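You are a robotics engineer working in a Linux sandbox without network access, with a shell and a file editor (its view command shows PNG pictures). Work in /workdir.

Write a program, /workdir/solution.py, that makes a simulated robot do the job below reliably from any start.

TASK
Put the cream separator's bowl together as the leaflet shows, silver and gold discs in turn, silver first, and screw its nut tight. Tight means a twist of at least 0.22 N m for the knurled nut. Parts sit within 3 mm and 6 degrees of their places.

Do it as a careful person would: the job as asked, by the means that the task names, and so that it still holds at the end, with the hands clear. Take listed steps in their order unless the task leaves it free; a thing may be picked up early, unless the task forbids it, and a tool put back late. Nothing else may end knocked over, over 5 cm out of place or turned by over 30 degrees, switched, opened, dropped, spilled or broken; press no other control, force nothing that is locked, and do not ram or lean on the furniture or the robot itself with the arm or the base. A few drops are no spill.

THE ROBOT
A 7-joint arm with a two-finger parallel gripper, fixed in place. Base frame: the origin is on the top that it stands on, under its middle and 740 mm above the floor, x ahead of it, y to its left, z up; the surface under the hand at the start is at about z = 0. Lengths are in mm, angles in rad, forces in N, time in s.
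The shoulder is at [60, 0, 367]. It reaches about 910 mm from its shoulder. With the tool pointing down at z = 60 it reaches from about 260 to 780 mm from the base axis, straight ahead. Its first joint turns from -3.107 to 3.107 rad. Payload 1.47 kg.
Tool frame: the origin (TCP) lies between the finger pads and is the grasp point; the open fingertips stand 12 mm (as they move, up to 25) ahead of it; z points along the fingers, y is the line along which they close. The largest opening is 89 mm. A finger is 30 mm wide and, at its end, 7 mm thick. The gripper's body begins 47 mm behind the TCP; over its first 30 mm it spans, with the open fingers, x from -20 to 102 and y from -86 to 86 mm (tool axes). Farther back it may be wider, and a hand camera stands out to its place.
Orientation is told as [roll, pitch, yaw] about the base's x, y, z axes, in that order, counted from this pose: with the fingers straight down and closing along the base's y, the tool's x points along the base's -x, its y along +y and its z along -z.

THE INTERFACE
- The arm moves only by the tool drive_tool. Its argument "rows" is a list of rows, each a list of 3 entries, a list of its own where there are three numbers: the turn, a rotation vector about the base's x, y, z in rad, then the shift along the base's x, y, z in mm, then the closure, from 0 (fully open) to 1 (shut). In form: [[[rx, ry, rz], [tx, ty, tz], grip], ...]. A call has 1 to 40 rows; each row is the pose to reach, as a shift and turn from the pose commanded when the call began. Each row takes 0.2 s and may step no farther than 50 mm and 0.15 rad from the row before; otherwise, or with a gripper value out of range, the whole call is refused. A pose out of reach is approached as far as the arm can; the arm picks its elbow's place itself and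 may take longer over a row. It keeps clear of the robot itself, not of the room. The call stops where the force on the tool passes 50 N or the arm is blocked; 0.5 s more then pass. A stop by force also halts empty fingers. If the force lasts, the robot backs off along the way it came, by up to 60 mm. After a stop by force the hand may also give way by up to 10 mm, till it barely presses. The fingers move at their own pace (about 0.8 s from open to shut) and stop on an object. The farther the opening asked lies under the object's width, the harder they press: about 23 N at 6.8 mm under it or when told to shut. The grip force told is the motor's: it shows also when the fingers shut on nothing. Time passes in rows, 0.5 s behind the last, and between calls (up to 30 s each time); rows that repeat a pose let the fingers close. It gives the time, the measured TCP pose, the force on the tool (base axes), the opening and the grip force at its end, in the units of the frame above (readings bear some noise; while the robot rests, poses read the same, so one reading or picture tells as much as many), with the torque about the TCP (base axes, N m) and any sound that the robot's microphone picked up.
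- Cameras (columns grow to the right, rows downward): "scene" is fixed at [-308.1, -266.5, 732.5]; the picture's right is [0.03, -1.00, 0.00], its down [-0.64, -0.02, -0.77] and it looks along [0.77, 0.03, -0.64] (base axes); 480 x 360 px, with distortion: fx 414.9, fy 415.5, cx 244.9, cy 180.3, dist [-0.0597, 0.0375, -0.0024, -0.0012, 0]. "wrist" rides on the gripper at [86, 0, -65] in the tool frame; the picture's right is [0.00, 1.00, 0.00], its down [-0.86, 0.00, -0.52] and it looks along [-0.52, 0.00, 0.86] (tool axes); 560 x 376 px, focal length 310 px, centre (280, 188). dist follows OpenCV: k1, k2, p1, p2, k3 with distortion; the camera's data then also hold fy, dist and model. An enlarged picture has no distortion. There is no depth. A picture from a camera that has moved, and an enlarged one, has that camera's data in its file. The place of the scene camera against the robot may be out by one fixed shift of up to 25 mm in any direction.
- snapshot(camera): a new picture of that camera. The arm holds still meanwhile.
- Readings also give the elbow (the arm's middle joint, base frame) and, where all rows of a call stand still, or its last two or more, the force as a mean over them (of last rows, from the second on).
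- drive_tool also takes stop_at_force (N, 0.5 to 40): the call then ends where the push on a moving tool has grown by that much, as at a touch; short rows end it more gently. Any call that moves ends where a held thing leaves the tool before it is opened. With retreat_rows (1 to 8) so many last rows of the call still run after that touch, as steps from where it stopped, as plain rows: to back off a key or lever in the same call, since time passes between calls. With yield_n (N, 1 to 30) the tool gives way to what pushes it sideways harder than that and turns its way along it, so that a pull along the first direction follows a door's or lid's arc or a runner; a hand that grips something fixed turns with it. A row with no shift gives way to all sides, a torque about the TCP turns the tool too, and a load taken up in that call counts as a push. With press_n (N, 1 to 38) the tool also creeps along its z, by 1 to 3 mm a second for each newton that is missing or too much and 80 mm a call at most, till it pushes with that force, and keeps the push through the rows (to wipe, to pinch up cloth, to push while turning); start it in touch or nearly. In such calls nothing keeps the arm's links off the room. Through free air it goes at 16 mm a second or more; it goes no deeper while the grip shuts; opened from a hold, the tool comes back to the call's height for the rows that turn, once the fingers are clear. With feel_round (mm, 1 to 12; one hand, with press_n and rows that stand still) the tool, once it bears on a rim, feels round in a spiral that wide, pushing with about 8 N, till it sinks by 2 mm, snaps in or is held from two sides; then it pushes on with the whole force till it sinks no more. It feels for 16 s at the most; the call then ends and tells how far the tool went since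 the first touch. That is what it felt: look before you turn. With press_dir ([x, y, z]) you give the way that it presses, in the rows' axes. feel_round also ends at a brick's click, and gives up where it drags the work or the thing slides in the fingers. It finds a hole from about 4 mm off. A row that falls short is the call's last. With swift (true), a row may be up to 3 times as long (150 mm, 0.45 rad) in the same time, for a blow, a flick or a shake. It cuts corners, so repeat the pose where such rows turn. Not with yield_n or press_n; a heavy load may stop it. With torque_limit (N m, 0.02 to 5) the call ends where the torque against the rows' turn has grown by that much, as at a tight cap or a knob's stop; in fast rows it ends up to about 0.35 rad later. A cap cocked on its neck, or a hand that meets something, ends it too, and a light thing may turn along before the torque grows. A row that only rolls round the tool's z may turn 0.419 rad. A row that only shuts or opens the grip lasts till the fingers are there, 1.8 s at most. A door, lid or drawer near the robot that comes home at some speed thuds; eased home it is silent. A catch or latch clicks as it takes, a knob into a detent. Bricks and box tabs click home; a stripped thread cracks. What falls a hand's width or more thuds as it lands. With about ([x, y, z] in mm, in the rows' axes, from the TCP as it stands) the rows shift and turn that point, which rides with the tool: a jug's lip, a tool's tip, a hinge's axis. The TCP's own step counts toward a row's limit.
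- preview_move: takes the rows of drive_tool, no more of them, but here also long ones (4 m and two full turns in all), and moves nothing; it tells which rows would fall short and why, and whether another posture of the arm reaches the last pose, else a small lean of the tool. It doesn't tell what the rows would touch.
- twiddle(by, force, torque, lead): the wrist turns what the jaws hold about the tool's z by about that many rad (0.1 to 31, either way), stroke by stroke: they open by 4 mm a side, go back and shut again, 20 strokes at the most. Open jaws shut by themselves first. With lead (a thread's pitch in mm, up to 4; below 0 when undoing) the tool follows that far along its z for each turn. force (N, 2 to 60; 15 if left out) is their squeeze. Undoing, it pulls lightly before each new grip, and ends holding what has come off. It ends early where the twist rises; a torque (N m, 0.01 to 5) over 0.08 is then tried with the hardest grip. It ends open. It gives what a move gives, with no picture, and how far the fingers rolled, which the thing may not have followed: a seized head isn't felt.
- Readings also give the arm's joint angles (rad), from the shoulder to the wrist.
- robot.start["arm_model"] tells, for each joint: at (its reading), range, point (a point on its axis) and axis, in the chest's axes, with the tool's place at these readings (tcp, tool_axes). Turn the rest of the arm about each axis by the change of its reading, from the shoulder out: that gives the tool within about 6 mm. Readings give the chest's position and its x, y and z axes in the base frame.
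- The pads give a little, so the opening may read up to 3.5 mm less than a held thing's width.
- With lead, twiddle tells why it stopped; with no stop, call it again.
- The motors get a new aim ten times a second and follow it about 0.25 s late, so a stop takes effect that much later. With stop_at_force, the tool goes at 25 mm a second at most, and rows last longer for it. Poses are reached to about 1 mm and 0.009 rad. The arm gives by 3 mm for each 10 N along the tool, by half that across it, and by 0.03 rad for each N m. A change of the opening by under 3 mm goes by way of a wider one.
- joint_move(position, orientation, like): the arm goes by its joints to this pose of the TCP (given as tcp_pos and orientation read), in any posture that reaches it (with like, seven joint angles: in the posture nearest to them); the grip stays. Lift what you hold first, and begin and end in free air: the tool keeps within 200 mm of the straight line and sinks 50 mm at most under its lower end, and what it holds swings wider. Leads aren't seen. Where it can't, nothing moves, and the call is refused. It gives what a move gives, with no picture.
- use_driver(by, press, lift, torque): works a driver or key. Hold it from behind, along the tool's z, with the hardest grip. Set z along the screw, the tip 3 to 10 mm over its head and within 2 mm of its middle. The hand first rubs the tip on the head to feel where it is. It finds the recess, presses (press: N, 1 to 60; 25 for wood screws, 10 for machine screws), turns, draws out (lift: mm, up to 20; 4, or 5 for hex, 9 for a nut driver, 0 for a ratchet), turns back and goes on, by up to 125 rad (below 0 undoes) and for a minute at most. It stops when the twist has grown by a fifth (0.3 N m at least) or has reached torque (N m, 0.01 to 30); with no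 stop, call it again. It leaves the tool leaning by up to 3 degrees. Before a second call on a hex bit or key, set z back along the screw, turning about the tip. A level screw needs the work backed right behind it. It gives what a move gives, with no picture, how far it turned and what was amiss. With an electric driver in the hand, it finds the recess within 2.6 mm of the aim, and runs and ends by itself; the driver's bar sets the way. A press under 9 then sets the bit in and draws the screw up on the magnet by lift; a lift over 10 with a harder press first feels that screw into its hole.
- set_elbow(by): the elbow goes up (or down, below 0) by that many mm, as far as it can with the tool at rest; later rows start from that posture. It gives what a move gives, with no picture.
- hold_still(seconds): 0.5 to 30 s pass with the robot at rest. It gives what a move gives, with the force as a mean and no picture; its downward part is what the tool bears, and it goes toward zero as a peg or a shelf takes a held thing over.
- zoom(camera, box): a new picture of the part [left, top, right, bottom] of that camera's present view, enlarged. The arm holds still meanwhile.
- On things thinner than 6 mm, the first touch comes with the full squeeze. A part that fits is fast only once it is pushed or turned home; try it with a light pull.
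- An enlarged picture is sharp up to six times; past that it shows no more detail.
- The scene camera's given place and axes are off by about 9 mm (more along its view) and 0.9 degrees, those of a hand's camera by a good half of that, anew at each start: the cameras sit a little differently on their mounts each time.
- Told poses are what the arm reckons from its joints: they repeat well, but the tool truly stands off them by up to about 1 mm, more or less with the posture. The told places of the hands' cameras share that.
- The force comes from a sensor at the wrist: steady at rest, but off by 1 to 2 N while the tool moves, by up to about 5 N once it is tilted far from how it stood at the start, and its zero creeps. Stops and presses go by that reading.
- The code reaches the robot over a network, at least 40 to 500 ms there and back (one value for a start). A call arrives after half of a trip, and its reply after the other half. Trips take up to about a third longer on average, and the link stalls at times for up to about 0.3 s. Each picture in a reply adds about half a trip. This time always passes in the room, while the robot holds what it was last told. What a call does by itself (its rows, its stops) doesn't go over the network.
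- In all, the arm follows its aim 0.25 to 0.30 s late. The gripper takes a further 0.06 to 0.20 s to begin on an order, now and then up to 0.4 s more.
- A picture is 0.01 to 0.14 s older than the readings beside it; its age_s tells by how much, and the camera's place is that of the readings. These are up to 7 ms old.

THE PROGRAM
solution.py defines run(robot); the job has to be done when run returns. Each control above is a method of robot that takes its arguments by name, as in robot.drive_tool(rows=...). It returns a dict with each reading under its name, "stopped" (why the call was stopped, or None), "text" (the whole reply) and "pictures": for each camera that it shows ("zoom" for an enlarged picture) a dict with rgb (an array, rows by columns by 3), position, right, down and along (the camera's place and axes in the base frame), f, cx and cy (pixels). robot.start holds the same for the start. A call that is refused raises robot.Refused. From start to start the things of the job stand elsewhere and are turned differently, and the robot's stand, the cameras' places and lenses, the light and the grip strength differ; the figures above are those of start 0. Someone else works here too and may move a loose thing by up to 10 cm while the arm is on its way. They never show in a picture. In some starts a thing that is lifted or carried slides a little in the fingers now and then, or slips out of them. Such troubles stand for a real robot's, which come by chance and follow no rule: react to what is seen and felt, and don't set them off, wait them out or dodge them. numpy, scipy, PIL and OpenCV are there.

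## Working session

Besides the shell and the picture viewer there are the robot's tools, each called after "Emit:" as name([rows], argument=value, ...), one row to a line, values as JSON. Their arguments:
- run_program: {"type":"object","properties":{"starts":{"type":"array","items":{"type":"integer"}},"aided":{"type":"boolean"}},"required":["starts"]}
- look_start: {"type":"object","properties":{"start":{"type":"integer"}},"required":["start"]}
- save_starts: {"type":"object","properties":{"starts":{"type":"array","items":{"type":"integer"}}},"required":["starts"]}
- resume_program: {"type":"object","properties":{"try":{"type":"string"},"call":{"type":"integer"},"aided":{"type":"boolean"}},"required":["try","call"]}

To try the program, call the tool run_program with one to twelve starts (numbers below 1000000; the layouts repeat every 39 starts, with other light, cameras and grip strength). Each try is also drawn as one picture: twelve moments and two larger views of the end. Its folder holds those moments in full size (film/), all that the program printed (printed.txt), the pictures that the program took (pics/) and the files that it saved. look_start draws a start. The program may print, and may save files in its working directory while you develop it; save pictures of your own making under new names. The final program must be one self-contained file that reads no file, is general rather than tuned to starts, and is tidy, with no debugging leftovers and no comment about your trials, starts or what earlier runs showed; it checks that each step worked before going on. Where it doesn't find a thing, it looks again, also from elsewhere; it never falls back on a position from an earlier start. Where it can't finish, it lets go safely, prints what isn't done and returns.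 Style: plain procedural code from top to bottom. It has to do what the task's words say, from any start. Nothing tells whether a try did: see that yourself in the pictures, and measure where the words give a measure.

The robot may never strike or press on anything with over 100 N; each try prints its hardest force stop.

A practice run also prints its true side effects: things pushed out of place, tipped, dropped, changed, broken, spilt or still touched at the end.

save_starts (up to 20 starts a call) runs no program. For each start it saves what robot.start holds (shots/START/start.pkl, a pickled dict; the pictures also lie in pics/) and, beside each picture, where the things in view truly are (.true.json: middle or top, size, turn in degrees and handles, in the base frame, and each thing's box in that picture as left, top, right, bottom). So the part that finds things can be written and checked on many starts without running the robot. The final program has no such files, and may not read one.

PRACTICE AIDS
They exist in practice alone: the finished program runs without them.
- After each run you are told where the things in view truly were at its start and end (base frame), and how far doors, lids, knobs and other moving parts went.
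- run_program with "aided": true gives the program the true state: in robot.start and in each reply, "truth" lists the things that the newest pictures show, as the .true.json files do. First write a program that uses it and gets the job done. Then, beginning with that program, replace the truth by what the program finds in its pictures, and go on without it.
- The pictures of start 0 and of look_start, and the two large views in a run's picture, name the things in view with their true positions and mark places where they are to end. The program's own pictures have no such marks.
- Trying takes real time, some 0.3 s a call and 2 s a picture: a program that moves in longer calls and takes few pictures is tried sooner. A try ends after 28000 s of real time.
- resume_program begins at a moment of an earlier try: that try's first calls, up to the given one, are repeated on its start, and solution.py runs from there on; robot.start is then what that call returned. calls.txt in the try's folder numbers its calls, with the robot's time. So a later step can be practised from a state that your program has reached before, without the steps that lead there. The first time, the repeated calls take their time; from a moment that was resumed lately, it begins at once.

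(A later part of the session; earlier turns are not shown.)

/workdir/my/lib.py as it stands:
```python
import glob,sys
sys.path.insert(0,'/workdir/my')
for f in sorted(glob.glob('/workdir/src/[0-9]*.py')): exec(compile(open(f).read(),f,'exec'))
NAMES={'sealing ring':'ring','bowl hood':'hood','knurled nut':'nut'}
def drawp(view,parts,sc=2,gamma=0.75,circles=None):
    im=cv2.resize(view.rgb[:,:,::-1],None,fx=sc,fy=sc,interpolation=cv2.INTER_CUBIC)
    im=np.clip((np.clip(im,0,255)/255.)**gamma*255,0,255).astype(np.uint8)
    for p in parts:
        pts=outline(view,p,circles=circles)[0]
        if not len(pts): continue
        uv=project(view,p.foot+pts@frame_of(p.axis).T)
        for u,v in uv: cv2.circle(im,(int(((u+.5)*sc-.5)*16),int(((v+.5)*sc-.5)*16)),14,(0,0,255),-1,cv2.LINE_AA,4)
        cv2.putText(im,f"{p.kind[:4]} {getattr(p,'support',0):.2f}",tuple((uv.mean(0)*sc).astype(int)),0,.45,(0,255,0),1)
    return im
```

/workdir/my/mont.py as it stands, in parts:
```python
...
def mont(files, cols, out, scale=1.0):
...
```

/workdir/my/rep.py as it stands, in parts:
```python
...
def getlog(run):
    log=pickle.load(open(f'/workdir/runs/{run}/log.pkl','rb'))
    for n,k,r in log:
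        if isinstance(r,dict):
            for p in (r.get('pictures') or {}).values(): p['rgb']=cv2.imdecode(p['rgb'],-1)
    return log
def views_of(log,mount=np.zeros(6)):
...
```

```bash
cd /workdir; cat src/30_move.py src/40_find.py
```

```text
# ---------------------------------------------------------------- moving and looking

class Trouble(Exception):
    """A step that cannot be done."""


def order(job, control, **arguments):
    job.reading = getattr(job.robot, control)(**arguments)
    return job.reading


def pose_of(reading):
    """The TCP and the tool's axes."""
    return np.array(reading["tcp_pos"]), Rotation.from_euler("xyz", reading["orientation"]).as_matrix() @ FINGERS_DOWN


def swing_between(before, after):
    return Rotation.from_matrix(after @ before.T).as_rotvec()


def drive(job, poses, step=40.0, **limits):
    """Go in straight lines through these (TCP, tool axes), step mm a row, and come to rest.

    Tells whether the hand got there.
    """
    path = [pose_of(job.reading)]
    for tcp, tool in poses:
        (last_tcp, last_tool), swing = path[-1], swing_between(path[-1][1], tool)
        count = int(max(np.linalg.norm(tcp - last_tcp) / step, np.linalg.norm(swing) / 0.13)) + 1
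        path += [(last_tcp + share * (tcp - last_tcp), turn(share * swing) @ last_tool)
                 for share in np.arange(1, count + 1) / count]
    path = path[1:]
    while path:
        from_tcp, from_tool = pose_of(job.reading)
        rows = [[swing_between(from_tool, tool).tolist(), (tcp - from_tcp).tolist(), 1 - job.opening / WIDEST]
                for tcp, tool in path[:39]]
        rows = rows[:np.argmax([np.linalg.norm(row[0]) > 2.9 for row in rows] + [True])]
        reply = order(job, "drive_tool", rows=rows + rows[-1:], **limits)
        if reply["stopped"] or np.linalg.norm(reply["tcp_pos"] - path[len(rows) - 1][0]) > 8:
            return False
        path = path[len(rows):]
    return True


def shift(job, by, step=40.0, **limits):
    """Move the hand by this much without turning it."""
    tcp, tool = pose_of(job.reading)
    return drive(job, [(tcp + by, tool)], step, **limits)


def rise(job):
    """Go straight up till the hand is above everything."""
    missing = overhead(*pose_of(job.reading))[2] - job.reading["tcp_pos"][2]
    if missing > 20:
        shift(job, missing * UP)


def set_fingers(job, opening):
    job.opening = float(opening)
    shift(job, np.zeros(3))


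def swing_to(job, tcp, tool, angles):
    """Go by the joints, which also sets the arm's posture."""
    orientation = Rotation.from_matrix(tool @ FINGERS_DOWN).as_euler("xyz")
    reply = order(job, "joint_move", position=tcp.tolist(), orientation=orientation.tolist(), like=angles.tolist())
    return not reply["stopped"]


def arc_to(job, tcp, tool):
    """Go round the shoulder to this pose, turning about the vertical, so that a held part stays level."""
    from_tcp, from_tool = pose_of(job.reading)
    headings = np.unwrap([heading_of(from_tcp), heading_of(tcp)])
    radii = [np.linalg.norm(end[:2] - SHOULDER) for end in (from_tcp, tcp)]
    azimuths = headings + wrapped([np.arctan2(end[1, 0], end[0, 0]) for end in (from_tool, tool)] - headings)
    spin = azimuths[1] - azimuths[0]
    rest = swing_between(from_tool, turn(-spin * UP) @ tool)
    length = np.linalg.norm([np.ptp(headings) * max(radii), np.ptp(radii), tcp[2] - from_tcp[2]])
    count = int(max(length / 36, (abs(spin) + np.linalg.norm(rest)) / 0.12)) + 1
    poses = []
    for share in np.arange(1, count + 1) / count:
        heading, radius, height = (a + share * (b - a) for a, b in (headings, radii, (from_tcp[2], tcp[2])))
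        poses.append((np.r_[SHOULDER + radius * np.array([np.cos(heading), np.sin(heading)]), height],
                      turn(share * spin * UP) @ turn(share * rest) @ from_tool))
    return drive(job, poses)


def travel(job, tcp, tool, angles):
    """Take the hand to a pose above everything."""
    rise(job)
    try:
        arrived = swing_to(job, tcp, tool, angles)
    except job.robot.Refused:
        arrived = arc_to(job, tcp, tool)
    return arrived


def box_round(job, point, span):
    """The part of the hand camera's present view that shows span mm round a point."""
    view = make_view(job.robot.start["pictures"]["wrist"], job.mount)
    (tcp, tool), (start_tcp, start_tool) = pose_of(job.reading), pose_of(job.robot.start)
    point = start_tcp + start_tool @ ((point - tcp) @ tool)
    size = np.array(view.clear.shape[::-1])
    half = np.minimum(view.f[0] * span / ((point - view.position) @ view.axes[2]) * size / size[1], size) / 2
    middle = np.clip(project(view, point), half, size - half)
    return np.r_[middle - half, middle + half].tolist()


def look(job, point=None, span=110):
    """A picture from the hand's camera, enlarged round a point if one is given.

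    The fingers and the robot's plate are marked as being in the way.
    """
    if point is None:
        picture = job.robot.snapshot(camera="wrist")["pictures"]["wrist"]
    else:
        picture = job.robot.zoom(camera="wrist", box=box_round(job, point, span))["pictures"]["zoom"]
    view = make_view(picture, job.mount)
    tcp, tool = pose_of(job.reading)
    tip, side = finger_tip(job.reading["grip_width"]), job.reading["grip_width"] / 2
    pad = [(x, side + y, tip - z) for x in (-16, 16) for y in (-0.5, 9) for z in (-1, 50)]
    link = [(x, side + y, tip - z) for x in (-12, 12) for y, z in ((5, 15), (14, 15), (45, 70), (0, 70))]
    blocks = [tcp + (np.array(block) * [1, sign, 1]) @ tool.T for block in (pad, link) for sign in (1, -1)]
    plate = [(x, y, z) for x in np.linspace(*PLATE[:, 0], 12) for y in np.linspace(*PLATE[:, 1], 12) for z in (70, PLATE_TOP)]
    view.clear[covered(view, blocks + [np.array(plate)])] = 0
    view.tint = bench_tint(view) if job.tint is None else job.tint
    return view


def effort(job, angles):
    """A small cost for the way from the present posture."""
    return 0.25 * np.abs(angles - job.reading["joint angles"]).sum(1)


def aim_camera(job, point, distance, tilt, side=None):
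    """Turn the camera on a point from this far, with the hand at this tilt.

    side: the azimuth, counted from the arm's heading, that the camera should rather take.
    """
    tools = hand_axes(heading_of(point) + AZIMUTHS, tilt)
    tcps = point - tools @ (CAMERA + distance * np.array([-np.sin(CAMERA_DOWN), 0, np.cos(CAMERA_DOWN)]))
    angles, cost = rate_poses(job, tcps, tools, WIDEST)
    best = np.argmin(cost + (effort(job, angles) if side is None else 6 * np.abs(wrapped(AZIMUTHS - side))))
    travel(job, tcps[best], tools[best], angles[best])


def look_down(job, place, height, side=None):
    """A picture from straight above a place, or from as near to it as the arm can go."""
    outward = place[:2] - SHOULDER
    point = np.r_[SHOULDER + unit(outward) * np.clip(np.linalg.norm(outward), 240, 680), 0]
    aim_camera(job, point, height, CAMERA_DOWN, side)
    return look(job)


# ---------------------------------------------------------------- taking stock

def apart(one, other):
    return np.linalg.norm(one.foot[:2] - other.foot[:2])


def round_about(job, place, skip=None):
    """The known parts near a place."""
    return [part for part in job.parts + job.bowl if part is not skip and np.linalg.norm(part.foot[:2] - place[:2]) < 150]


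def forget(job, part):
    job.parts = [other for other in job.parts if other is not part]


def overlaps(part, others):
    return any(apart(part, other) < radius_of(part.kind) + radius_of(other.kind) - 6 for other in others)


def sightings_in(view):
    """Every part that the picture seems to show, each with the pixel of its middle."""
    found = [part for kind in SHAPES for part in detect(view, kind, least=0.5)]
    for part in found:
        part.view, part.level = view, np.mean(SHAPES[part.kind].edges, axis=0)[1]
        part.pixel = project(view, part.foot + part.level * UP)
    return found


def grouped(sightings, within):
    """The sightings that different pictures agree on, the best confirmed group first."""
    groups = []
    for part in sorted(sightings, key=lambda part: -part.score):
        part.foot = ground_point(part.view, part.pixel, SHAPES[part.kind].rests + part.level) - part.level * UP
        same = [group for group in groups if group[0].kind == part.kind and apart(group[0], part) < within]
        if not same:
            groups.append([part])
        elif all(other.view is not part.view for other in same[0]):
            same[0].append(part)
    groups = [group for group in groups if len(group) > 1]
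    return sorted(groups, key=lambda group: -sum(part.score ** 2 for part in group))


def stock_of(groups):
    """The groups that can be real: no more of a kind than there are, and no two in one place."""
    kept = []
    for group in groups:
        part = group[0]
        wanted = sum(other[0].kind == part.kind for other in kept) < (["base"] + ASSEMBLY).count(part.kind)
        if wanted and not overlaps(part, [other[0] for other in kept]):
            kept.append(group)
    return kept


def calibrate(job, views, groups):
    """Find how the camera really sits on the hand, from parts seen in several pictures."""
    def misses(mount):
        for view in views:
            remount(view, mount)
        places = [np.array([ground_point(part.view, part.pixel, SHAPES[part.kind].rests + part.level)
                            for part in group]) for group in groups]
        return np.r_[np.ravel([miss for place in places for miss in place - place.mean(0)]), mount / MOUNT_SPREAD]

    job.mount = least_squares(misses, job.mount, x_scale=MOUNT_SPREAD, loss="soft_l1", f_scale=0.6).x
    misses(job.mount)


def board_in_scene(job):
    """Roughly where the blue drying board lies, from the fixed camera."""
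    view = make_view(job.robot.start["pictures"]["scene"])
    tint = chroma(cv2.GaussianBlur(view.rgb, (0, 0), 1)) - bench_tint(view)
    blue = ((tint[..., 1] > 0.4) & (tint[..., 0] < -0.25)).astype(np.uint8)
    count, _, sizes, middles = cv2.connectedComponentsWithStats(blue)
    return ground_point(view, middles[1 + sizes[1:, 4].argmax()], 10)[:2] if count > 1 else pose_of(job.robot.start)[0][:2]


def mark_area(job, places):
    """Note the area that is known to be free of walls: these places and the robot's own."""
    job.places += [place[:2] for place in places]
    job.area = ConvexHull([SHOULDER + [0, 20], SHOULDER - [0, 20]] + job.places).equations


def survey(job):
    """Look over the bench from above till the base and every part have shown in two pictures."""
    board = board_in_scene(job)
    mark_area(job, [board, pose_of(job.robot.start)[0]])
    middle = SHOULDER + 480 * unit(board - SHOULDER)
    stations = [(middle, 520, 1.4), (middle, 520, -1.4), (board, 480, None), (pose_of(job.robot.start)[0], 520, None)]
    views, sightings, base, stock = [], [], None, []
    while stations and (len(views) < 4 or len(stock) < 1 + len(ASSEMBLY)):
        views.append(look_down(job, *stations.pop(0)))
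        job.tint = views[0].tint
        sightings += sightings_in(views[-1])
        stock = stock_of(grouped(sightings, 28))
        if len(views) > 2 and stock:
            for within in (28, 10):
                calibrate(job, views, stock_of(grouped(sightings, within)))
            stock = stock_of(grouped(sightings, 5))
        bases = [group[0] for group in stock if group[0].kind == "base"]
        if bases and base is None:
            base = bases[0].foot[:2]
            mark_area(job, [base])
            around = [base + 170 * circle(1, 0, 5, heading_of(base))[k, :2] for k in (0, 2, 3, 1, 4)]
            stations = ([(base, 320, 0.0), (base, 520, None), (board, 480, None)]
                        + [(place, 480, None) for place in around])
    found = [Record(kind=group[0].kind, foot=np.median([part.foot for part in group], axis=0), axis=UP)
             for group in stock]
    job.bowl = [part for part in found if part.kind == "base"]
    job.parts = [part for part in found if part.kind != "base"]
    mark_area(job, [part.foot for part in found])
    if not job.bowl:
        raise Trouble("the bowl's base was not found")
    job.perches = [part.foot.copy() for part in found if SHAPES[part.kind].rests > 0]
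    views += [look_down(job, part.foot, 520) for part in found if part.kind == "ring"]
    mark_fixtures(job, views)
    mark_leaflet(job, views)


def wood_yaw(view, middle, points):
    """The yaw at which these points round a middle lie best on wood, and how well they do."""
    yaws = np.radians(np.arange(0, 180, 2))
    redness = np.clip(chroma(cv2.GaussianBlur(view.rgb, (0, 0), 1))[..., 0] - view.tint[0], 0, 0.2) * view.clear
    placings = middle + points @ turn(np.outer(yaws, UP)).transpose(0, 2, 1)
    scores = sample(redness.astype(np.float32), project(view, placings)).mean(1)
    return yaws[scores.argmax()], scores.max()


def mark_fixtures(job, views):
    """Note the base's block, the drying board and its pegs as obstacles."""
    base = job.bowl[0].foot
    view = min(views, key=lambda view: np.linalg.norm(view.position - base))
    yaw, _ = wood_yaw(view, base, np.vstack([circle(r, 25, 4, np.pi / 4 + k) for r in (54, 59) for k in (-0.1, 0, 0.1)]))
    job.fixtures.append([*base[:2], 49, 49, yaw, 0, 25])
    job.pegs = [part.foot[:2].copy() for part in job.parts if part.kind in PLAIN_DISCS]
    job.fixtures += [[*peg, 0, 0, 0, 12, 44] for peg in job.pegs]
    if len(job.pegs) > 2:
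        middle, axes = np.mean(job.pegs, axis=0), np.linalg.eigh(np.cov(np.transpose(job.pegs)))[1]
        halves = np.abs((job.pegs - middle) @ axes).max(0) + 33
        job.fixtures.append([*middle, *halves, np.arctan2(axes[1, 0], axes[0, 0]), 0, 9])


def mark_rest(job, view, ring):
    """Note the wooden rails that the ring lies on as obstacles."""
    along = np.arange(-44, 45, 4.0)
    bars = np.array([(x, y, 0) for x in along for y in (-23, 23)] + [(0, 1.1 * y, 0) for y in along])
    yaw, score = wood_yaw(view, ring.foot, bars[np.abs(np.linalg.norm(bars, axis=1) - 36) > 6])
    if score > 0.06:
        across = 23 * np.array([-np.sin(yaw), np.cos(yaw)])
        job.rest = [[*(ring.foot[:2] + side * across), *halves, yaw, 0, 12]
                    for side, halves in ((-1, (45, 4)), (1, (45, 4)), (0, (5, 50)))]


def unexplained(job, view, colour, height):
    """The cells of the bench, taken at this height, where a picture has this colour and no known thing."""
    blocks = [surface_of(part) for part in job.parts + job.bowl if colour == SHAPES[part.kind].colour]
    if colour == "grey":
        blocks += [np.r_[peg, 0] + np.vstack([circle(13, z, 12) for z in (8, 44)]) for peg in job.pegs]
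        blocks += [surface_of(job.bowl[0])]
    known = cv2.dilate(covered(view, blocks).astype(np.uint8), np.ones((5, 5))) > 0
    return (sample((coloured(view, colour) & ~known).astype(np.float32), project(view, GROUND + height * UP)) > 0.5)


def mark_leaflet(job, views):
    """Map the distance to the leaflet, which shows as a wide white patch."""
    paper = np.zeros(GROUND.shape[:2], np.uint8)
    cells = [(part.foot[:2] - WORKSPACE[0]) / CELL for part in job.parts + job.bowl]
    for view in views:
        grey = cv2.morphologyEx(unexplained(job, view, "grey", 0).astype(np.uint8), cv2.MORPH_OPEN, np.ones((2, 2)))
        for patch in cv2.findContours(grey, cv2.RETR_EXTERNAL, cv2.CHAIN_APPROX_SIMPLE)[0]:
            hull = cv2.convexHull(patch)
            holds_part = any(cv2.pointPolygonTest(hull, cell.tolist(), False) > 0 for cell in cells)
            if cv2.contourArea(patch) * CELL ** 2 > 5000 and not holds_part:
                cv2.fillConvexPoly(paper, hull, 1)
    outside, inside = (cv2.distanceTransform(mask, cv2.DIST_L2, 5) for mask in (1 - paper, paper))
    job.leaflet = CELL * np.minimum(outside - inside, 400)


def update_parts(job, view):
    """Bring the list of loose parts up to date with a picture, since someone may have moved one."""
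    doubtful = []
    for part in job.parts:
        others = round_about(job, part.foot, part)
        if outline(view, part, others)[3] > 0.55 and not getattr(part, "tumbled", False):
            again = fit_part([view], part, (20, 20, 0.01, 1e-4), (3, 1.5, 0.8), others)
            if again.support > 0.5 and shows_colour([view], again, others):
                part.foot = again.foot
            else:
                doubtful.append(part)
                print("   doubtful", part.kind, part.foot.round(), round(again.support, 2))  # DEBUG
    for part in doubtful:
        forget(job, part)
    seen = [part for kind in {part.kind for part in doubtful} for part in detect(view, kind)]
    for part in sorted(seen, key=lambda part: -part.score):
        known = sum(other.kind == part.kind for other in job.parts + job.bowl)
        if known < ASSEMBLY.count(part.kind) and not overlaps(part, job.parts + job.bowl):
            part.foot[2] = SHAPES[part.kind].rests
            job.parts.append(part)
            mark_area(job, [part.foot])


def examine(job, kind, place):
    """Look at a place from three sides. Returns the part of this kind that lies there, in any pose, or None."""
    for _ in range(2):
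        views = []
        for side in (2.0, 0.0, -2.0):
            aim_camera(job, place, 300, 0.1, side)
            views.append(look(job, place, 2 * reach_of(kind) + 95))
        part = tumbled_in(views, kind, place, round_about(job, place))
        print("   examine", kind, place.round(), part and (middle_of(part).round(1), part.axis.round(2), round(part.support, 2)))  # DEBUG
        if part is None or part.support < 0.4:
            return None
        if np.linalg.norm(middle_of(part) - place) < 32:
            break
        place = np.r_[middle_of(part)[:2], max(middle_of(part)[2], 20)]
    return settled(part) if part.support > (0.45 if kind == "hood" else 0.6) else None


def stray_spots(job, view, kind, near):
    """Places where a picture shows something new of this part's colour, the likeliest first."""
    colour, height = SHAPES[kind].colour, max(reach_of(kind) - 8, 20)
    cells = unexplained(job, view, colour, height) & (job.leaflet > 0)
    cells = cv2.morphologyEx(cells.astype(np.uint8), cv2.MORPH_OPEN, np.ones((1, 1) if colour == "red" else (3, 3)))
    cells = cv2.morphologyEx(cells, cv2.MORPH_CLOSE, np.ones((5, 5)))
    _, _, sizes, middles = cv2.connectedComponentsWithStats(cells)
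    spots, areas = np.c_[WORKSPACE[0] + CELL * middles, np.full(len(middles), height)], sizes[:, 4] * CELL ** 2
    worth = np.sqrt(np.minimum(areas, 1500)) - np.linalg.norm(spots[:, :2] - near[:2], axis=1) / 15
    likely = (areas > 120) & (areas < 15000) & (beyond_area(job, spots) < 280)
    return [spots[k] for k in np.argsort(-worth) if likely[k]]


def search(job, kind, near):
    """Look for a part that is not where it was: round a place first, then all over the bench. Returns it or None."""
    base, tried = job.bowl[0].foot, []
    for number, station in enumerate([near, near, base, *job.pegs[:1], *(base + circle(280, 0, 5, heading_of(base)))]):
        view = look_down(job, station, 500, 1.4 * (-1) ** number)
        for spot in stray_spots(job, view, kind, near)[:3]:
            if all(np.linalg.norm(spot - other) > 25 for other in tried) and np.linalg.norm(spot[:2] - SHOULDER) < 860:
                tried.append(spot)
                part = examine(job, kind, spot)
                if part is not None:
                    return part
    return None
```

```bash
cd /workdir; cat src/50_job.py; cat mk.sh my/dev.py my/t.py
```

```text
# ---------------------------------------------------------------- picking up

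def held_point(grasp, y):
    return np.array([grasp.x, y, finger_tip(grasp.width) - grasp.depth])


def rescue_grasps(kind):
    """Every way to pinch a part, with a cost for a shallow bite and for a lean that the hand could not undo."""
    radii, heights = np.array(SHAPES[kind].body).T
    grasps = []
    for (level, width, floor), tilt in product(PINCHES[kind], np.arange(-31, 32) / 10):
        lean = abs(tilt - np.clip(tilt, *HAND_TILTS))
        toward_palm = (radii * abs(np.sin(tilt)) + (heights - level) * np.cos(tilt)).max()
        for x, depth in ((0, 9), (-7, 6), (7, 6), (0, 4), (-10, 3), (10, 3), (0, 1.2)):
            pad = [level + (side - x) * np.sin(tilt) - (depth - back) * np.cos(tilt) for side in (-15, 15) for back in (0, 35)]
            if min(pad) > floor and toward_palm + depth < finger_tip(width) + 43:
                cost = 30 / (1 + min(depth, 15 - abs(x))) + 12 * lean + 30 * (lean > RIGHTS_ITSELF[kind])
                grasps.append(Record(level=level, x=x, ys=GRASPS[kind].ys, depth=depth, width=width,
                                     opening=width + 16, tilt=tilt, cost=cost))
    return grasps


def grasp_options(job, part, grasp, y, boxes):
    """The hand's poses for this grasp round the part's axis, rated by the room that the hand has."""
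    spot, point = part.foot + grasp.level * part.axis, held_point(grasp, y)
    tools = frame_of(part.axis) @ hand_axes(heading_of(spot) + AZIMUTHS, grasp.tilt)
    tools = tools[(tools[:, 2, 2] < -0.3) & (np.abs(tools[:, 2, 1]) < 0.55)]
    if not len(tools):
        return []
    tcps = spot - tools @ point
    costs, depths = hand_crowding(job, tcps, tools, grasp.opening, boxes)
    tips = tcps[:, 2] + tools[:, 2, 2] * finger_tip(grasp.width) - np.abs(tools[:, 2, :2]) @ [15, grasp.width / 2 + 5]
    shut_depths = np.maximum(hand_crowding(job, tcps, tools, grasp.width, boxes)[1], -tips)
    costs += 10 * shut_depths + getattr(grasp, "cost", 0)
    for failed in job.failed:
        costs += 20 * ((tools * failed).sum((1, 2)) > 2.75)
    return [Record(grasp=grasp, point=point, tcp=tcp, tool=tool, cost=cost, depth=depth)
            for tcp, tool, cost, depth in zip(tcps, tools, costs, np.maximum(depths, shut_depths))]


def best_grasp(job, part, grasps):
    """The best of these grasps: the hand's pose at the part, and its pose and posture high above it."""
    boxes = obstacles(job, [part])
    options = [option for grasp in grasps for y in grasp.ys for option in grasp_options(job, part, grasp, y, boxes)]
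    options.sort(key=lambda option: option.cost)
    options = options[:150] + options[150:1500:9]
    if not options:
        return Record(cost=np.inf, depth=np.inf)
    tcps, tools = (np.array([getattr(option, name) for option in options]) for name in ("tcp", "tool"))
    angles, high_cost = rate_poses(job, overhead(tcps, tools), tools, WIDEST)
    costs = [option.cost for option in options] + rate_arm(job, tcps, tools, boxes)[1] + high_cost
    best = np.argmin(costs + effort(job, angles))
    return Record(**{**vars(options[best]), "cost": costs[best], "angles": angles[best]})


def plan_grasp(job, part):
    """The grasp for the way onto the spindle if there is room and reach for it, else one to move the part with."""
    plan = best_grasp(job, part, [GRASPS[part.kind]])
    if plan.depth > 1 or plan.cost > UNREACHABLE:
        plan = min(plan, best_grasp(job, part, rescue_grasps(part.kind)), key=lambda plan: plan.cost)
    return plan


def holding(job, grasp):
    return max(grasp.width - 4.5, 1.2) < job.reading["grip_width"] < grasp.width + 4


def take_hold(job, part):
    """One try at gripping a part where it lies. Returns how it lies in the hand, or None."""
    plan, tumbled = plan_grasp(job, part), getattr(part, "tumbled", False)
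    travel(job, overhead(plan.tcp, plan.tool), plan.tool, plan.angles)
    set_fingers(job, WIDEST if part.kind == "ring" else plan.grasp.opening)
    view = look(job)
    update_parts(job, view)
    if not any(part is other for other in job.parts):
        return None
    if part.kind == "ring" and not tumbled:
        mark_rest(job, view, part)
    plan = plan_grasp(job, part)
    grasp, tool = plan.grasp, plan.tool
    job.failed.append(tool)
    print(f"pick {part.kind} at {part.foot.round(1)} cost {plan.cost:.1f} depth {plan.depth:.1f} grasp {grasp.level, grasp.x, grasp.depth, float(grasp.tilt)} z {tool[2].round(2)}")  # DEBUG
    back = unit(UP - tool[2, 1] * tool[:, 1])
    before = plan.tcp + 42 * back
    if np.linalg.norm(swing_between(pose_of(job.reading)[1], tool)) > 0.3:
        travel(job, overhead(before, tool), tool, plan.angles)
    job.opening = grasp.opening
    if not (drive(job, [(overhead(before, tool), tool), (before + 80 * tumbled * UP, tool)])
            and (not tumbled or drive(job, [(before, tool)], step=5, stop_at_force=6))):
        return None

    freedom = (20, 20, 0.01, 1e-4) if not tumbled else (2.5, 2.5, 0.01, 1e-4) if abs(part.axis[2]) == 1 else (2, 2, 2, 0.03)
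    close = fit_part([look(job)], part, freedom, (4, 2, 1, 0.8), round_about(job, part.foot, part))
    tcp = close.foot + grasp.level * close.axis - tool @ plan.point
    print(f"   close {(tcp - plan.tcp).round(1)} {close.support:.2f} shown {close.shown:.2f}")  # DEBUG
    if close.support < (0.3 if tumbled else 0.5):
        return None
    drive(job, [(tcp + 36 * back, tool), (tcp, tool)], step=5, stop_at_force=4)
    short = (job.reading["tcp_pos"] - tcp) @ back
    if short < grasp.depth + 3:
        set_fingers(job, 0)
    print(f"   short {short:.1f} width {job.reading['grip_width']} F {job.reading['ft_force']}")  # DEBUG
    if not holding(job, grasp):
        return None
    forget(job, part)
    job.failed.pop()
    if not tumbled and part.foot[2] > 0:
        job.perches.append(close.foot)
    tcp, tool = pose_of(job.reading)
    axis = close.axis @ tool
    foot = (close.foot + grasp.level * close.axis - tcp) @ tool * [1, 0, 1] + [0, plan.point[1], 0] - grasp.level * axis
    return Record(kind=part.kind, grasp=grasp, foot=foot, axis=axis)


def in_room(job, held):
    """Where the held part is now."""
    tcp, tool = pose_of(job.reading)
    return Record(kind=held.kind, foot=tcp + tool @ held.foot, axis=tool @ held.axis,
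                  tumbled=held.grasp is not GRASPS[held.kind])


def lift(job, held):
    """Lift the held part above everything, clear of the robot's plate. Tells whether it came along."""
    part = in_room(job, held)
    tcp, tool = pose_of(job.reading)
    away = part.foot[:2] - np.clip(part.foot[:2], *PLATE)
    away = np.r_[unit(away) * max(radius_of(held.kind) + 18 - np.linalg.norm(away), 0), 0]
    height = max(CARRY_HEIGHT - surface_of(part)[:, 2].min(), 30)
    free = drive(job, [(tcp + (height if on_spindle(job, part) else 25) * UP, tool)], step=5, stop_at_force=12)
    if free and not on_spindle(job, part):
        free = drive(job, [(tcp + 28 * UP + away, tool), (tcp + height * UP + away, tool)], step=25)
    return free and holding(job, held.grasp)


def measure_held(job, held):
    """Correct how the part lies in the hand, since it may have slid. Returns it, or None if it isn't made out."""
    view, guess = look(job), in_room(job, held)
    tcp, tool = pose_of(job.reading)
    circles = None if guess.tumbled else SHAPES[held.kind].edges + [(36, 43)] * (held.kind == "hood")
    part = fit_part([view], guess, (5, 5, 2, 0.1), (5, 2.5, 1.2, 0.7), circles=circles)
    if part.support < 0.55:
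        pinch = guess.foot + held.grasp.level * guess.axis
        for angle, x, z in product((-0.4, -0.2, 0, 0.2, 0.4), (-6, 0, 6), (-4, 0, 4, 8)):
            axis = turn(angle * tool[:, 1]) @ guess.axis
            slid = Record(**{**vars(guess), "foot": pinch + tool @ [x, 0, z] - held.grasp.level * axis, "axis": axis})
            slid = fit_part([view], slid, (5, 5, 3, 0.15), (5, 2.5, 1.2, 0.7), circles=circles)
            part = slid if slid.support > max(part.support, 0.55) and slid.shown > 0.3 else part
    print(f"   held moved {((part.foot - tcp) @ tool - held.foot).round(1)} tilt {(part.axis @ tool - held.axis).round(3)} {part.support:.2f}")  # DEBUG
    if part.support < 0.4:
        return None
    held.foot, held.axis = (part.foot - tcp) @ tool, part.axis @ tool
    return part


def let_go(job, opening):
    set_fingers(job, opening)
    rise(job)


# ---------------------------------------------------------------- setting down for a better grip

def free_spots(job):
    """Places on the bench with the most room round them."""
    spots = GROUND[::12, ::12].reshape(-1, 3).astype(float)
    room = np.min([beside(spots, obstacles(job)).min(1), before_leaflet(job, spots), 110 - beyond_area(job, spots)], axis=0)
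    worth = (np.minimum(room, 130) - np.abs(np.linalg.norm(spots[:, :2] - SHOULDER, axis=1) - 480) / 6
             - 200 * (beyond_area(job, spots) > 20))
    best = []
    for spot in spots[np.argsort(-worth)[:60]]:
        if all(np.linalg.norm(spot - other) > 50 for other in best):
            best.append(spot)
    return best[:6]


def resting_tcp(held, tool, spot):
    """Where the TCP is when the held part, with the hand turned so, rests on this spot."""
    part = Record(kind=held.kind, foot=tool @ held.foot, axis=tool @ held.axis)
    return spot - np.r_[middle_of(part)[:2], surface_of(part)[:, 2].min()]


def plan_setting_down(job, held):
    """Where and how to set the held part down as upright as can be: on its peg or rest, else on the bench."""
    upright, rests = np.arctan2(held.axis[0], -held.axis[2]), SHAPES[held.kind].rests
    perches = [foot for foot in job.perches if rests and abs(foot[2] - rests) < 1
               and not overlaps(Record(kind=held.kind, foot=foot), job.parts)]
    options = []
    for tilt in {float(np.clip(upright, *share * HAND_TILTS)) for share in (1, 0.92, 0.75)}:
        lean = abs(tilt - upright)
        for spot, azimuth in product(perches[-1:] * int(lean == 0) + free_spots(job), AZIMUTHS[::2]):
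            tool = upright_tool(held, azimuth, tilt) if lean == 0 else hand_axes(azimuth, tilt)
            cost = 12 * lean + 30 * (lean > RIGHTS_ITSELF[held.kind]) + 30 * (spot[2] < rests)
            options.append(Record(spot=spot, tool=tool, tcp=resting_tcp(held, tool, spot), cost=cost))
    tcps, tools = (np.array([getattr(option, name) for option in options]) for name in ("tcp", "tool"))
    angles, high_cost = rate_poses(job, overhead(tcps, tools) + 40 * UP, tools, held.grasp.width)
    costs = [option.cost for option in options] + rate_poses(job, tcps, tools, held.grasp.opening)[1] + high_cost
    best = np.argmin(costs + effort(job, angles))
    return Record(**{**vars(options[best]), "cost": costs[best], "angles": angles[best]})


def set_down(job, held):
    """Set the held part down by feel. One that still leans is rolled over its lowest edge toward upright."""
    plan = plan_setting_down(job, held)
    tool = plan.tool
    tcp, _ = pose_of(job.reading)
    shift(job, np.maximum(overhead(*pose_of(job.reading)) + 40 * UP - tcp, 0))
    travel(job, overhead(plan.tcp, tool) + 40 * UP, tool, plan.angles)
    if not holding(job, held.grasp):
        return
    measure_held(job, held)
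    tcp = resting_tcp(held, tool, plan.spot)
    print(f"set down at {plan.spot.round(1)} cost {plan.cost:.1f} z {tool[2].round(2)} axis {(tool @ held.axis).round(2)}")  # DEBUG
    if drive(job, [(overhead(tcp, tool), tool), (tcp + 45 * UP, tool)], step=30):
        drive(job, [(tcp - 3 * UP, tool)], step=4, stop_at_force=4)
    part = in_room(job, held)
    print(f"   lowest {surface_of(part)[:, 2].min():.1f} w {job.reading['grip_width']} {job.reading['stopped']}"[:70])  # DEBUG
    if part.axis[2] < 0.9 and holding(job, held.grasp):
        edge = min(surface_of(part), key=lambda point: point[2])
        lever = part.foot + held.grasp.level * part.axis - edge
        shift(job, turn(0.3 * unit(np.cross(part.axis, UP))) @ lever - lever - 1.5 * UP, step=3, stop_at_force=12)
        print(f"   rolled {job.reading['tcp_pos']} w {job.reading['grip_width']} F {job.reading['ft_force']} {job.reading['stopped']}"[:120])  # DEBUG


# ---------------------------------------------------------------- putting on the spindle

def on_spindle(job, part):
    return apart(part, job.bowl[0]) < (20 if part.kind == "ring" else 12)


def upright_tool(held, azimuth, tilt):
    """Tool axes, at about this azimuth and tilt, with which the held part stands upright."""
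    tool = hand_axes(azimuth, tilt)
    return frame_of(tool @ held.axis).T @ tool


def plan_placing(job, held, level):
    """The hand's pose and posture beside the spindle, from where the camera sees both it and the held part."""
    base = job.bowl[0].foot
    azimuths = heading_of(base) + AZIMUTHS
    tools = np.array([upright_tool(held, azimuth, held.grasp.tilt) for azimuth in azimuths])
    stand_off = (radius_of(held.kind) + 28) * np.c_[np.cos(azimuths), np.sin(azimuths), 0 * azimuths]
    waiting = base + CARRY_HEIGHT * UP - stand_off - tools @ held.foot
    _, low_cost = rate_poses(job, base + level * UP - tools @ held.foot, tools, held.grasp.release, job.bowl)
    angles, high_cost = rate_poses(job, waiting, tools, held.grasp.width, job.bowl)
    best = np.argmin(low_cost + high_cost + 2 * effort(job, angles))
    return Record(tcp=waiting[best], tool=tools[best], angles=angles[best])


def find_spindle(job, view, others=()):
    """The spindle's foot as this picture has it."""
    circles = [(18.3, 117.5), (5.6, SPINDLE_TOP)] if job.bowl[-1].kind == "hood" else None
    hiding = [part for part in job.bowl[1:] if part.kind != "hood"]
    return fit_part([view], job.bowl[0], (10, 10, 0.01, 1e-4), (3, 1.5, 0.8), [*others, *hiding], circles)


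def lower(job, held, level):
    """Lower the held part by feel till its foot is at this level or it goes no farther. Tells the level reached."""
    reached = in_room(job, held).foot[2]
    for force in (5, 7, 9, 11, 11):
        give = 0.2 * np.array(job.reading["ft_force"]) * [1, 1, 0] * (force > 5)
        tcp, tool = pose_of(job.reading)
        drive(job, [(tcp + give, tool), (tcp + give + (level - reached) * UP, tool)], step=3.5, stop_at_force=force)
        before, reached = reached, in_room(job, held).foot[2]
        print(f"   reached {reached:.1f} of {level} F {job.reading['ft_force']} w {job.reading['grip_width']} {(job.reading['stopped'] or '')[:30]}")  # DEBUG
        if reached < level + 3.5 or not holding(job, held.grasp) or (force > 7 and before - reached < 1.5):
            break
    return reached


def nut_has_caught(job):
    """Set the held nut on the thread, feeling round if need be, and try it with a light pull."""
    for feel in (False, True):
        shift(job, -14 * UP, step=2, stop_at_force=6)
        if feel:
            order(job, "drive_tool", rows=[[[0, 0, 0], [0, 0, 0], 1]] * 10, press_n=10, feel_round=5)
        print("   nut on", job.reading["tcp_pos"], job.reading["ft_force"], job.reading["grip_width"], (job.reading["stopped"] or "")[:150])  # DEBUG
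        if not holding(job, GRASPS["nut"]):
            return False
        height = job.reading["tcp_pos"][2]
        shift(job, 5 * UP, step=1, stop_at_force=5)
        print("   pull", job.reading["tcp_pos"], job.reading["ft_force"], (job.reading["stopped"] or "")[:60])  # DEBUG
        if job.reading["stopped"] and job.reading["tcp_pos"][2] < height + 3.5 and holding(job, GRASPS["nut"]):
            return True
    return False


def screw_down(job):
    """Screw the nut down and tight. One that binds on the way is undone again. Tells whether it is home."""
    rolled, height = 0.0, job.reading["tcp_pos"][2]
    for _ in range(5):
        reply = order(job, "twiddle", by=12, lead=1.5, torque=0.35, force=15)
        rolled += reply["fingers rolled"]
        print("   twiddle", reply["fingers rolled"], reply["tcp_pos"], reply["stopped"])  # DEBUG
        if reply["stopped"]:
            break
    tight = "torque" in (reply["stopped"] or "")
    if tight and rolled < 20:
        reply = order(job, "twiddle", by=-rolled - 4, lead=-1.5, force=15)
        print("   undo", reply["fingers rolled"], reply["tcp_pos"], reply["stopped"], reply["grip_width"])  # DEBUG
    return tight and rolled >= 20 and reply["tcp_pos"][2] < height - 4.5


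def put_on(job, held, seat):
    """Bring the held part over the spindle and down to its seat. Tells whether it was left there."""
    grasp = held.grasp
    level = seat + (grasp.falls or -1.5)
    for _ in range(3):
        plan = plan_placing(job, held, level)
        if not arc_to(job, plan.tcp, plan.tool) and holding(job, grasp):
            travel(job, plan.tcp, plan.tool, plan.angles)
        part = measure_held(job, held) if holding(job, grasp) else None
        if part is None or abs(np.arctan2(held.axis[0], -held.axis[2]) - grasp.tilt) > (0.2 if grasp.tilt else 0.08):
            return False
        spindle = find_spindle(job, look(job, job.bowl[0].foot + 90 * UP, 80), [part])
        print(f"   spindle {(spindle.foot - job.bowl[0].foot).round(1)} {spindle.support:.2f}")  # DEBUG
        tcp, tool = pose_of(job.reading)
        righting = frame_of(part.axis).T if grasp.tilt else np.eye(3)
        over, tool = spindle.foot - righting @ (part.foot - tcp), righting @ tool
        if not (drive(job, [(over + CARRY_HEIGHT * UP, tool), (over + (SPINDLE_TOP + 9) * UP, tool)])
                and drive(job, [(over + (SPINDLE_TOP + 6) * UP, tool)])):
            return False
        home = nut_has_caught(job) if held.kind == "nut" else lower(job, held, level) < level + 4
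        if home and holding(job, grasp):
            home = held.kind != "nut" or screw_down(job)
            if home:
                set_fingers(job, grasp.release)
                tcp, tool = pose_of(job.reading)
                drive(job, [(np.r_[tcp[:2], plan.tcp[2]], tool), (plan.tcp, plan.tool)])
            return home
        if not (holding(job, grasp) and lift(job, held)):
            return False
    return False


def seated(job, part, seat, within):
    return apart(part, job.bowl[0]) < 4 and abs(part.foot[2] - seat - 1) < within and part.axis[2] > 0.995


def looks_seated(job, kind, seat):
    """Whether a picture from beside the spindle shows the part on its seat."""
    view = look(job, job.bowl[0].foot + 80 * UP, 95)
    base = find_spindle(job, view)
    guess = Record(kind=kind, foot=base.foot + seat * UP, axis=UP)
    part = fit_part([view], guess, (1.5, 1.5, 4, 0.1), (3, 1.5, 0.8), job.bowl[:2])
    print(f"   seat {(part.foot - guess.foot).round(1)} tilt {part.axis[:2].round(3)} {part.support:.2f}")  # DEBUG
    return part.support > 0.45 and seated(job, part, seat, 5) and shows_colour([view], part, job.bowl[:2])


# ---------------------------------------------------------------- the job

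def find_again(job, kind, seat, place):
    """Find a part that has left the hand or has been touched, starting where it was last, and list it."""
    rise(job)
    set_fingers(job, WIDEST)
    base = job.bowl[0].foot
    if np.linalg.norm(place[:2] - base[:2]) < 30:
        place = base + (seat + height_of(kind) / 2 + 15) * UP
    else:
        place = np.r_[place[:2], max(reach_of(kind) - 8, 24)]
    part = examine(job, kind, place) or search(job, kind, place)
    if part is not None:
        part.stray = True
        job.parts.append(part)
        mark_area(job, [part.foot])


def next_part(job, kind):
    """The part of this kind to take next: a stray one, else the nearest to the bowl."""
    return min([part for part in job.parts if part.kind == kind], default=None,
               key=lambda part: apart(part, job.bowl[0]) - 1000 * getattr(part, "stray", False))


def fit_on(job, kind, seat):
    """Put a part of this kind on the bowl, and go on till it is seen to sit there."""
    job.failed = []
    for _ in range(12):
        if next_part(job, kind) is None:
            find_again(job, kind, seat, pose_of(job.reading)[0])
        part = next_part(job, kind)
        if part is None:
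            raise Trouble(f"the {kind} was not found")
        if seated(job, part, seat, 4) and (kind != "nut" or job.tight):
            forget(job, part)
            return
        held = take_hold(job, part)
        if held is None:
            let_go(job, max(job.opening, GRASPS[kind].opening))
            if any(part is other for other in job.parts):
                forget(job, part)
                find_again(job, kind, seat, middle_of(part))
            continue
        if kind == "nut" and on_spindle(job, part) and nut_has_caught(job):
            job.tight = screw_down(job)
        elif lift(job, held):
            if held.grasp is GRASPS[kind] and put_on(job, held, seat):
                job.tight = kind == "nut"
                if looks_seated(job, kind, seat):
                    return
            elif holding(job, held.grasp) and (in_room(job, held).foot[2] > SPINDLE_TOP + 12 or lift(job, held)):
                set_down(job, held)
        print("LEFT", kind, in_room(job, held).foot.round(), job.reading["grip_width"], job.reading["stopped"])  # DEBUG
        place = middle_of(in_room(job, held))
        set_fingers(job, held.grasp.opening)
        find_again(job, kind, seat, place)
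    raise Trouble(f"the {kind} could not be put on")


def run(robot):
    job = Record(robot=robot, reading=robot.start, opening=WIDEST, arm=arm_model(robot.start), mount=np.zeros(6),
                 tint=None, parts=[], bowl=[], places=[], pegs=[], fixtures=list(ROBOT_BOXES), rest=[],
                 leaflet=np.full(GROUND.shape[:2], 400, np.float32), tight=False)
    try:
        survey(job)
        print("mount", (job.mount * [1, 1, 1, 1e3, 1e3, 1e3]).round(1), "base", job.bowl[0].foot.round(1), len(job.parts), job.reading["time_s"])  # DEBUG
        for kind, seat in zip(ASSEMBLY, SEATS):
            fit_on(job, kind, seat)
            job.bowl.append(Record(kind=kind, foot=job.bowl[0].foot + seat * UP, axis=UP))
        print("The bowl is together and its nut is tight.")
    except Trouble as trouble:
        print(f"Stopped: {trouble}. Not put on: {', '.join(ASSEMBLY[len(job.bowl[1:]):])}.")
    let_go(job, WIDEST)
cd /workdir; cat src/[0-9]*.py my/dev.py > solution.py; python3 -m py_compile solution.py


import pickle as _pickle, time as _time
class _Log:
    def __init__(s, robot):
        s.robot, s.start, s.Refused, s.log = robot, robot.start, robot.Refused, [('start', {}, robot.start)]
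    def __getattr__(s, name):
        def call(**k):
            try: r = getattr(s.robot, name)(**k)
            except s.robot.Refused as e:
                s.log.append((name, k, str(e))); print('REFUSED', name, str(e)[:200]); raise
            s.log.append((name, k, r)); return r
        return call
_run = run
def run(robot):
    logged = _Log(robot)
    import builtins, io
    out = io.StringIO(); real = builtins.print
    builtins.print = lambda *a, **k: real(f'[{len(logged.log)-1}]', *a, file=out)
    try: _run(logged)
    except Exception as e:
        import traceback
        out.write(traceback.format_exc()); real('FAILED', repr(e))
    finally:
        builtins.print = real; open('out.txt', 'w').write(out.getvalue()); real(out.getvalue().splitlines()[-1])
        for name, k, r in logged.log:
            if isinstance(r, dict) and r.get('pictures'):
                for p in r['pictures'].values(): p['rgb'] = cv2.imencode('.png', np.asarray(p['rgb']))[1]
        _pickle.dump(logged.log, open('log.pkl', 'wb'))
from replay import *
from mont import mont
import lib
ims=[]
for run in ['012_start0','011_start1','011_start5','011_start7','011_start9','011_start15']:
    log=getlog(run); f=Fake(log)
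    job = Record(robot=f, reading=f.start, opening=WIDEST, arm=arm_model(f.start), mount=np.zeros(6),tint=None, parts=[], bowl=[], places=[], pegs=[], fixtures=list(ROBOT_BOXES), rest=[],leaflet=np.full(GROUND.shape[:2], 400, np.float32), tight=False)
    ld=lib.look_down; views=[]
    def look_down2(job,place,h,side=None):
        if job.parts:   # the ring station is not in these logs: use the look before the ring's pick
            V=views_of(log[:30],job.mount); v=V[[k for k in sorted(V) if k>f.i][0]]; v.tint=job.tint
        else: v=ld(job,place,h,side)
        views.append(v); return v
    lib.look_down=look_down2; lib.survey(job); lib.look_down=ld
    ring=[p for p in job.parts if p.kind=='ring'][0]; mark_rest(job,views[-1],ring)
    tot=0;n=0
    for v in views:
        uv=project(v,GROUND); c=sample(v.clear,uv)[...,None]>.99; tot=tot+sample(v.rgb,uv)*c; n=n+c
    im=np.clip((tot/np.maximum(n,1))[:,:,::-1]*1.2,0,255).astype(np.uint8)
    im[abs(job.leaflet)<3]=(0,0,255); im[(abs(beside(GROUND,np.array(job.fixtures+job.rest)))<1.5).any(-1)]=(0,255,0); im[abs(beyond_area(job,GROUND))<1.5]=(255,0,255)
    for s in free_spots(job): cv2.circle(im,tuple(((s[:2]-WORKSPACE[0])/CELL).astype(int)),4,(255,255,0),-1)
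    c=((job.bowl[0].foot[:2]+job.pegs[0])/2-WORKSPACE[0])/CELL
    ims.append(cv2.warpAffine(im,np.float32([[1.5,0,300-1.5*c[0]],[0,-1.5,280+1.5*c[1]]]),(600,560)))
    job.failed=[]
    print(run,len(job.parts),[(p.kind[:4],round(pl.cost),round(pl.depth,1)) for p in job.parts for pl in [best_grasp(job,p,[GRASPS[p.kind]])] if pl.cost>8])
mont(ims,3,'/tmp/a.png')
```

```bash
cd /workdir; cat my/lib.py my/rep.py my/replay.py my/mont.py my/cases.py; ls runs 2>/dev/null || ls
```

```text
import glob,sys
sys.path.insert(0,'/workdir/my')
for f in sorted(glob.glob('/workdir/src/[0-9]*.py')): exec(compile(open(f).read(),f,'exec'))
NAMES={'sealing ring':'ring','bowl hood':'hood','knurled nut':'nut'}
def drawp(view,parts,sc=2,gamma=0.75,circles=None):
    im=cv2.resize(view.rgb[:,:,::-1],None,fx=sc,fy=sc,interpolation=cv2.INTER_CUBIC)
    im=np.clip((np.clip(im,0,255)/255.)**gamma*255,0,255).astype(np.uint8)
    for p in parts:
        pts=outline(view,p,circles=circles)[0]
        if not len(pts): continue
        uv=project(view,p.foot+pts@frame_of(p.axis).T)
        for u,v in uv: cv2.circle(im,(int(((u+.5)*sc-.5)*16),int(((v+.5)*sc-.5)*16)),14,(0,0,255),-1,cv2.LINE_AA,4)
        cv2.putText(im,f"{p.kind[:4]} {getattr(p,'support',0):.2f}",tuple((uv.mean(0)*sc).astype(int)),0,.45,(0,255,0),1)
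    return im
from lib import *
import pickle
np.set_printoptions(precision=2,suppress=True,linewidth=200)
def getlog(run):
    log=pickle.load(open(f'/workdir/runs/{run}/log.pkl','rb'))
    for n,k,r in log:
        if isinstance(r,dict):
            for p in (r.get('pictures') or {}).values(): p['rgb']=cv2.imdecode(p['rgb'],-1)
    return log
def views_of(log,mount=np.zeros(6)):
    out={}; job=Record(mount=mount,tint=None)
    for i,(n,k,r) in enumerate(log):
        if isinstance(r,dict) and 'tcp_pos' in r: job.reading=r
        if n in('snapshot','zoom') and k['camera']=='wrist':
            job.robot=Record(snapshot=lambda camera:{'pictures':{'wrist':list(r['pictures'].values())[0]}}); v=look(job); v.reading=job.reading; out[i]=v
            if job.tint is None: job.tint=v.tint
    return out
"""Replay a logged try offline (open loop) with hooks on fit_part."""
import lib
from rep import *
G=lib.__dict__
class End(Exception): pass
class Fake:
    def __init__(s,log): s.log,s.i,s.start=log,0,log[0][2]
    class Refused(Exception): pass
    def __getattr__(s,name):
        def call(**k):
            s.i+=1
            if s.i>=len(s.log) or s.log[s.i][0]!=name: raise End(f'{s.i} {name}')
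            r=s.log[s.i][2]
            if isinstance(r,str): raise s.Refused(r)
            return r
        return call
def crop(v,parts,centre,mm,size=420,gamma=.8):
    c=project(v,centre); sc=size/(mm*v.f[0]/((centre-v.position)@v.axes[2])); h=size/2/sc
    A=np.float32([[sc,0,-(c[0]-h)*sc],[0,sc,-(c[1]-h)*sc]])
    im=cv2.warpAffine(v.rgb[:,:,::-1]*(.7+.3*v.clear[...,None]),A,(size,size),flags=cv2.INTER_CUBIC)
    im=((im.clip(0,255)/255)**gamma*255).astype(np.uint8)
    for p,others,circles in parts:
        pts=outline(v,p,others,circles)[0]
        if len(pts):
          for u in project(v,p.foot+pts@frame_of(p.axis).T): cv2.circle(im,tuple((A@np.r_[u,1]*16).round().astype(int)),16,(0,0,255),-1,cv2.LINE_AA,4)
    return im
def replay(run,quiet=True):
    log=getlog(run); f=Fake(log); fits=[]; orig=G['fit_part']
    def hook(view,guess,freedom=(50,50,.01,1e-4),reaches=(4,2.5,1.2,.8),others=(),circles=None):
        p=orig(view,guess,freedom,reaches,others,circles)
        fits.append(Record(i=f.i,view=view,guess=Record(**vars(guess)),part=Record(**vars(p)),others=list(others),circles=circles,caller=sys._getframe(1).f_code.co_name)); return p
    G['fit_part']=hook
    if quiet: G['print']=lambda *a,**k:None
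    try: G['run'](f)
    except (End,G['Trouble']) as e: print('end',repr(e))
    G['fit_part']=orig
    return log,fits
import sys, cv2, numpy as np
def mont(files, cols, out, scale=1.0):
    ims=[cv2.imread(f) if isinstance(f,str) else f for f in files]
    ims=[cv2.resize(i,None,fx=scale,fy=scale,interpolation=cv2.INTER_AREA if scale<1 else cv2.INTER_CUBIC) for i in ims]
    h=max(i.shape[0] for i in ims); w=max(i.shape[1] for i in ims)
    rows=(len(ims)+cols-1)//cols
    M=np.zeros((rows*h,cols*w,3),np.uint8)
    for k,i in enumerate(ims):
        M[(k//cols)*h:(k//cols)*h+i.shape[0],(k%cols)*w:(k%cols)*w+i.shape[1]]=i
    cv2.imwrite(out,M)
if __name__=='__main__':
    mont(sys.argv[4:],int(sys.argv[2]),sys.argv[1],float(sys.argv[3]))
from rep import *
def getcases(run):
    cases=pickle.load(open(f'/workdir/runs/{run}/cases.pkl','rb'))
    for c in cases:
        c['run']=run
        for v in [c['wide']]+c.get('views',[]):
            v.rgb=cv2.imdecode(v.rgb,-1).astype(np.float32); v.clear=cv2.imdecode(v.clear,-1).astype(np.float32)
            v.soft=cv2.GaussianBlur(np.log(v.rgb+25),(0,0),.9)
    return cases
003_start2
004_start2
005_start2
006_start2
007_start2
008_start0
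008_start1
008_start7
009_start0
009_start1
009_start7
009_start9
010_start0
010_start7
011_start1
011_start15
011_start3
011_start5
011_start7
011_start9
012_start0
012_start3
```

```bash
cd /workdir/my; cat > t2.py <<'E'
from rep import *
from mont import mont
ims=[]
for run in ['011_start7','011_start15']:
    log=getlog(run); V=views_of(log[:60])
    ks=sorted(V)
    seen=set()
    for k in ks:
        v=V[k]; w=round(v.reading['grip_width']/8)
        if log[k][0]!='snapshot' or w in seen: continue
        seen.add(w)
        im=v.rgb[:,:,::-1].astype(np.uint8).copy()
        cs=cv2.findContours((v.clear==0).astype(np.uint8),cv2.RETR_LIST,cv2.CHAIN_APPROX_NONE)[0]
        cv2.drawContours(im,cs,-1,(0,0,255),1); cv2.putText(im,f"{run} {k} w{v.reading['grip_width']}",(5,15),0,.5,(0,255,0),1)
        ims.append(im)
mont(ims[:6],3,'/tmp/a.png')
E
python3 t2.py
```

```text
(no output)
```

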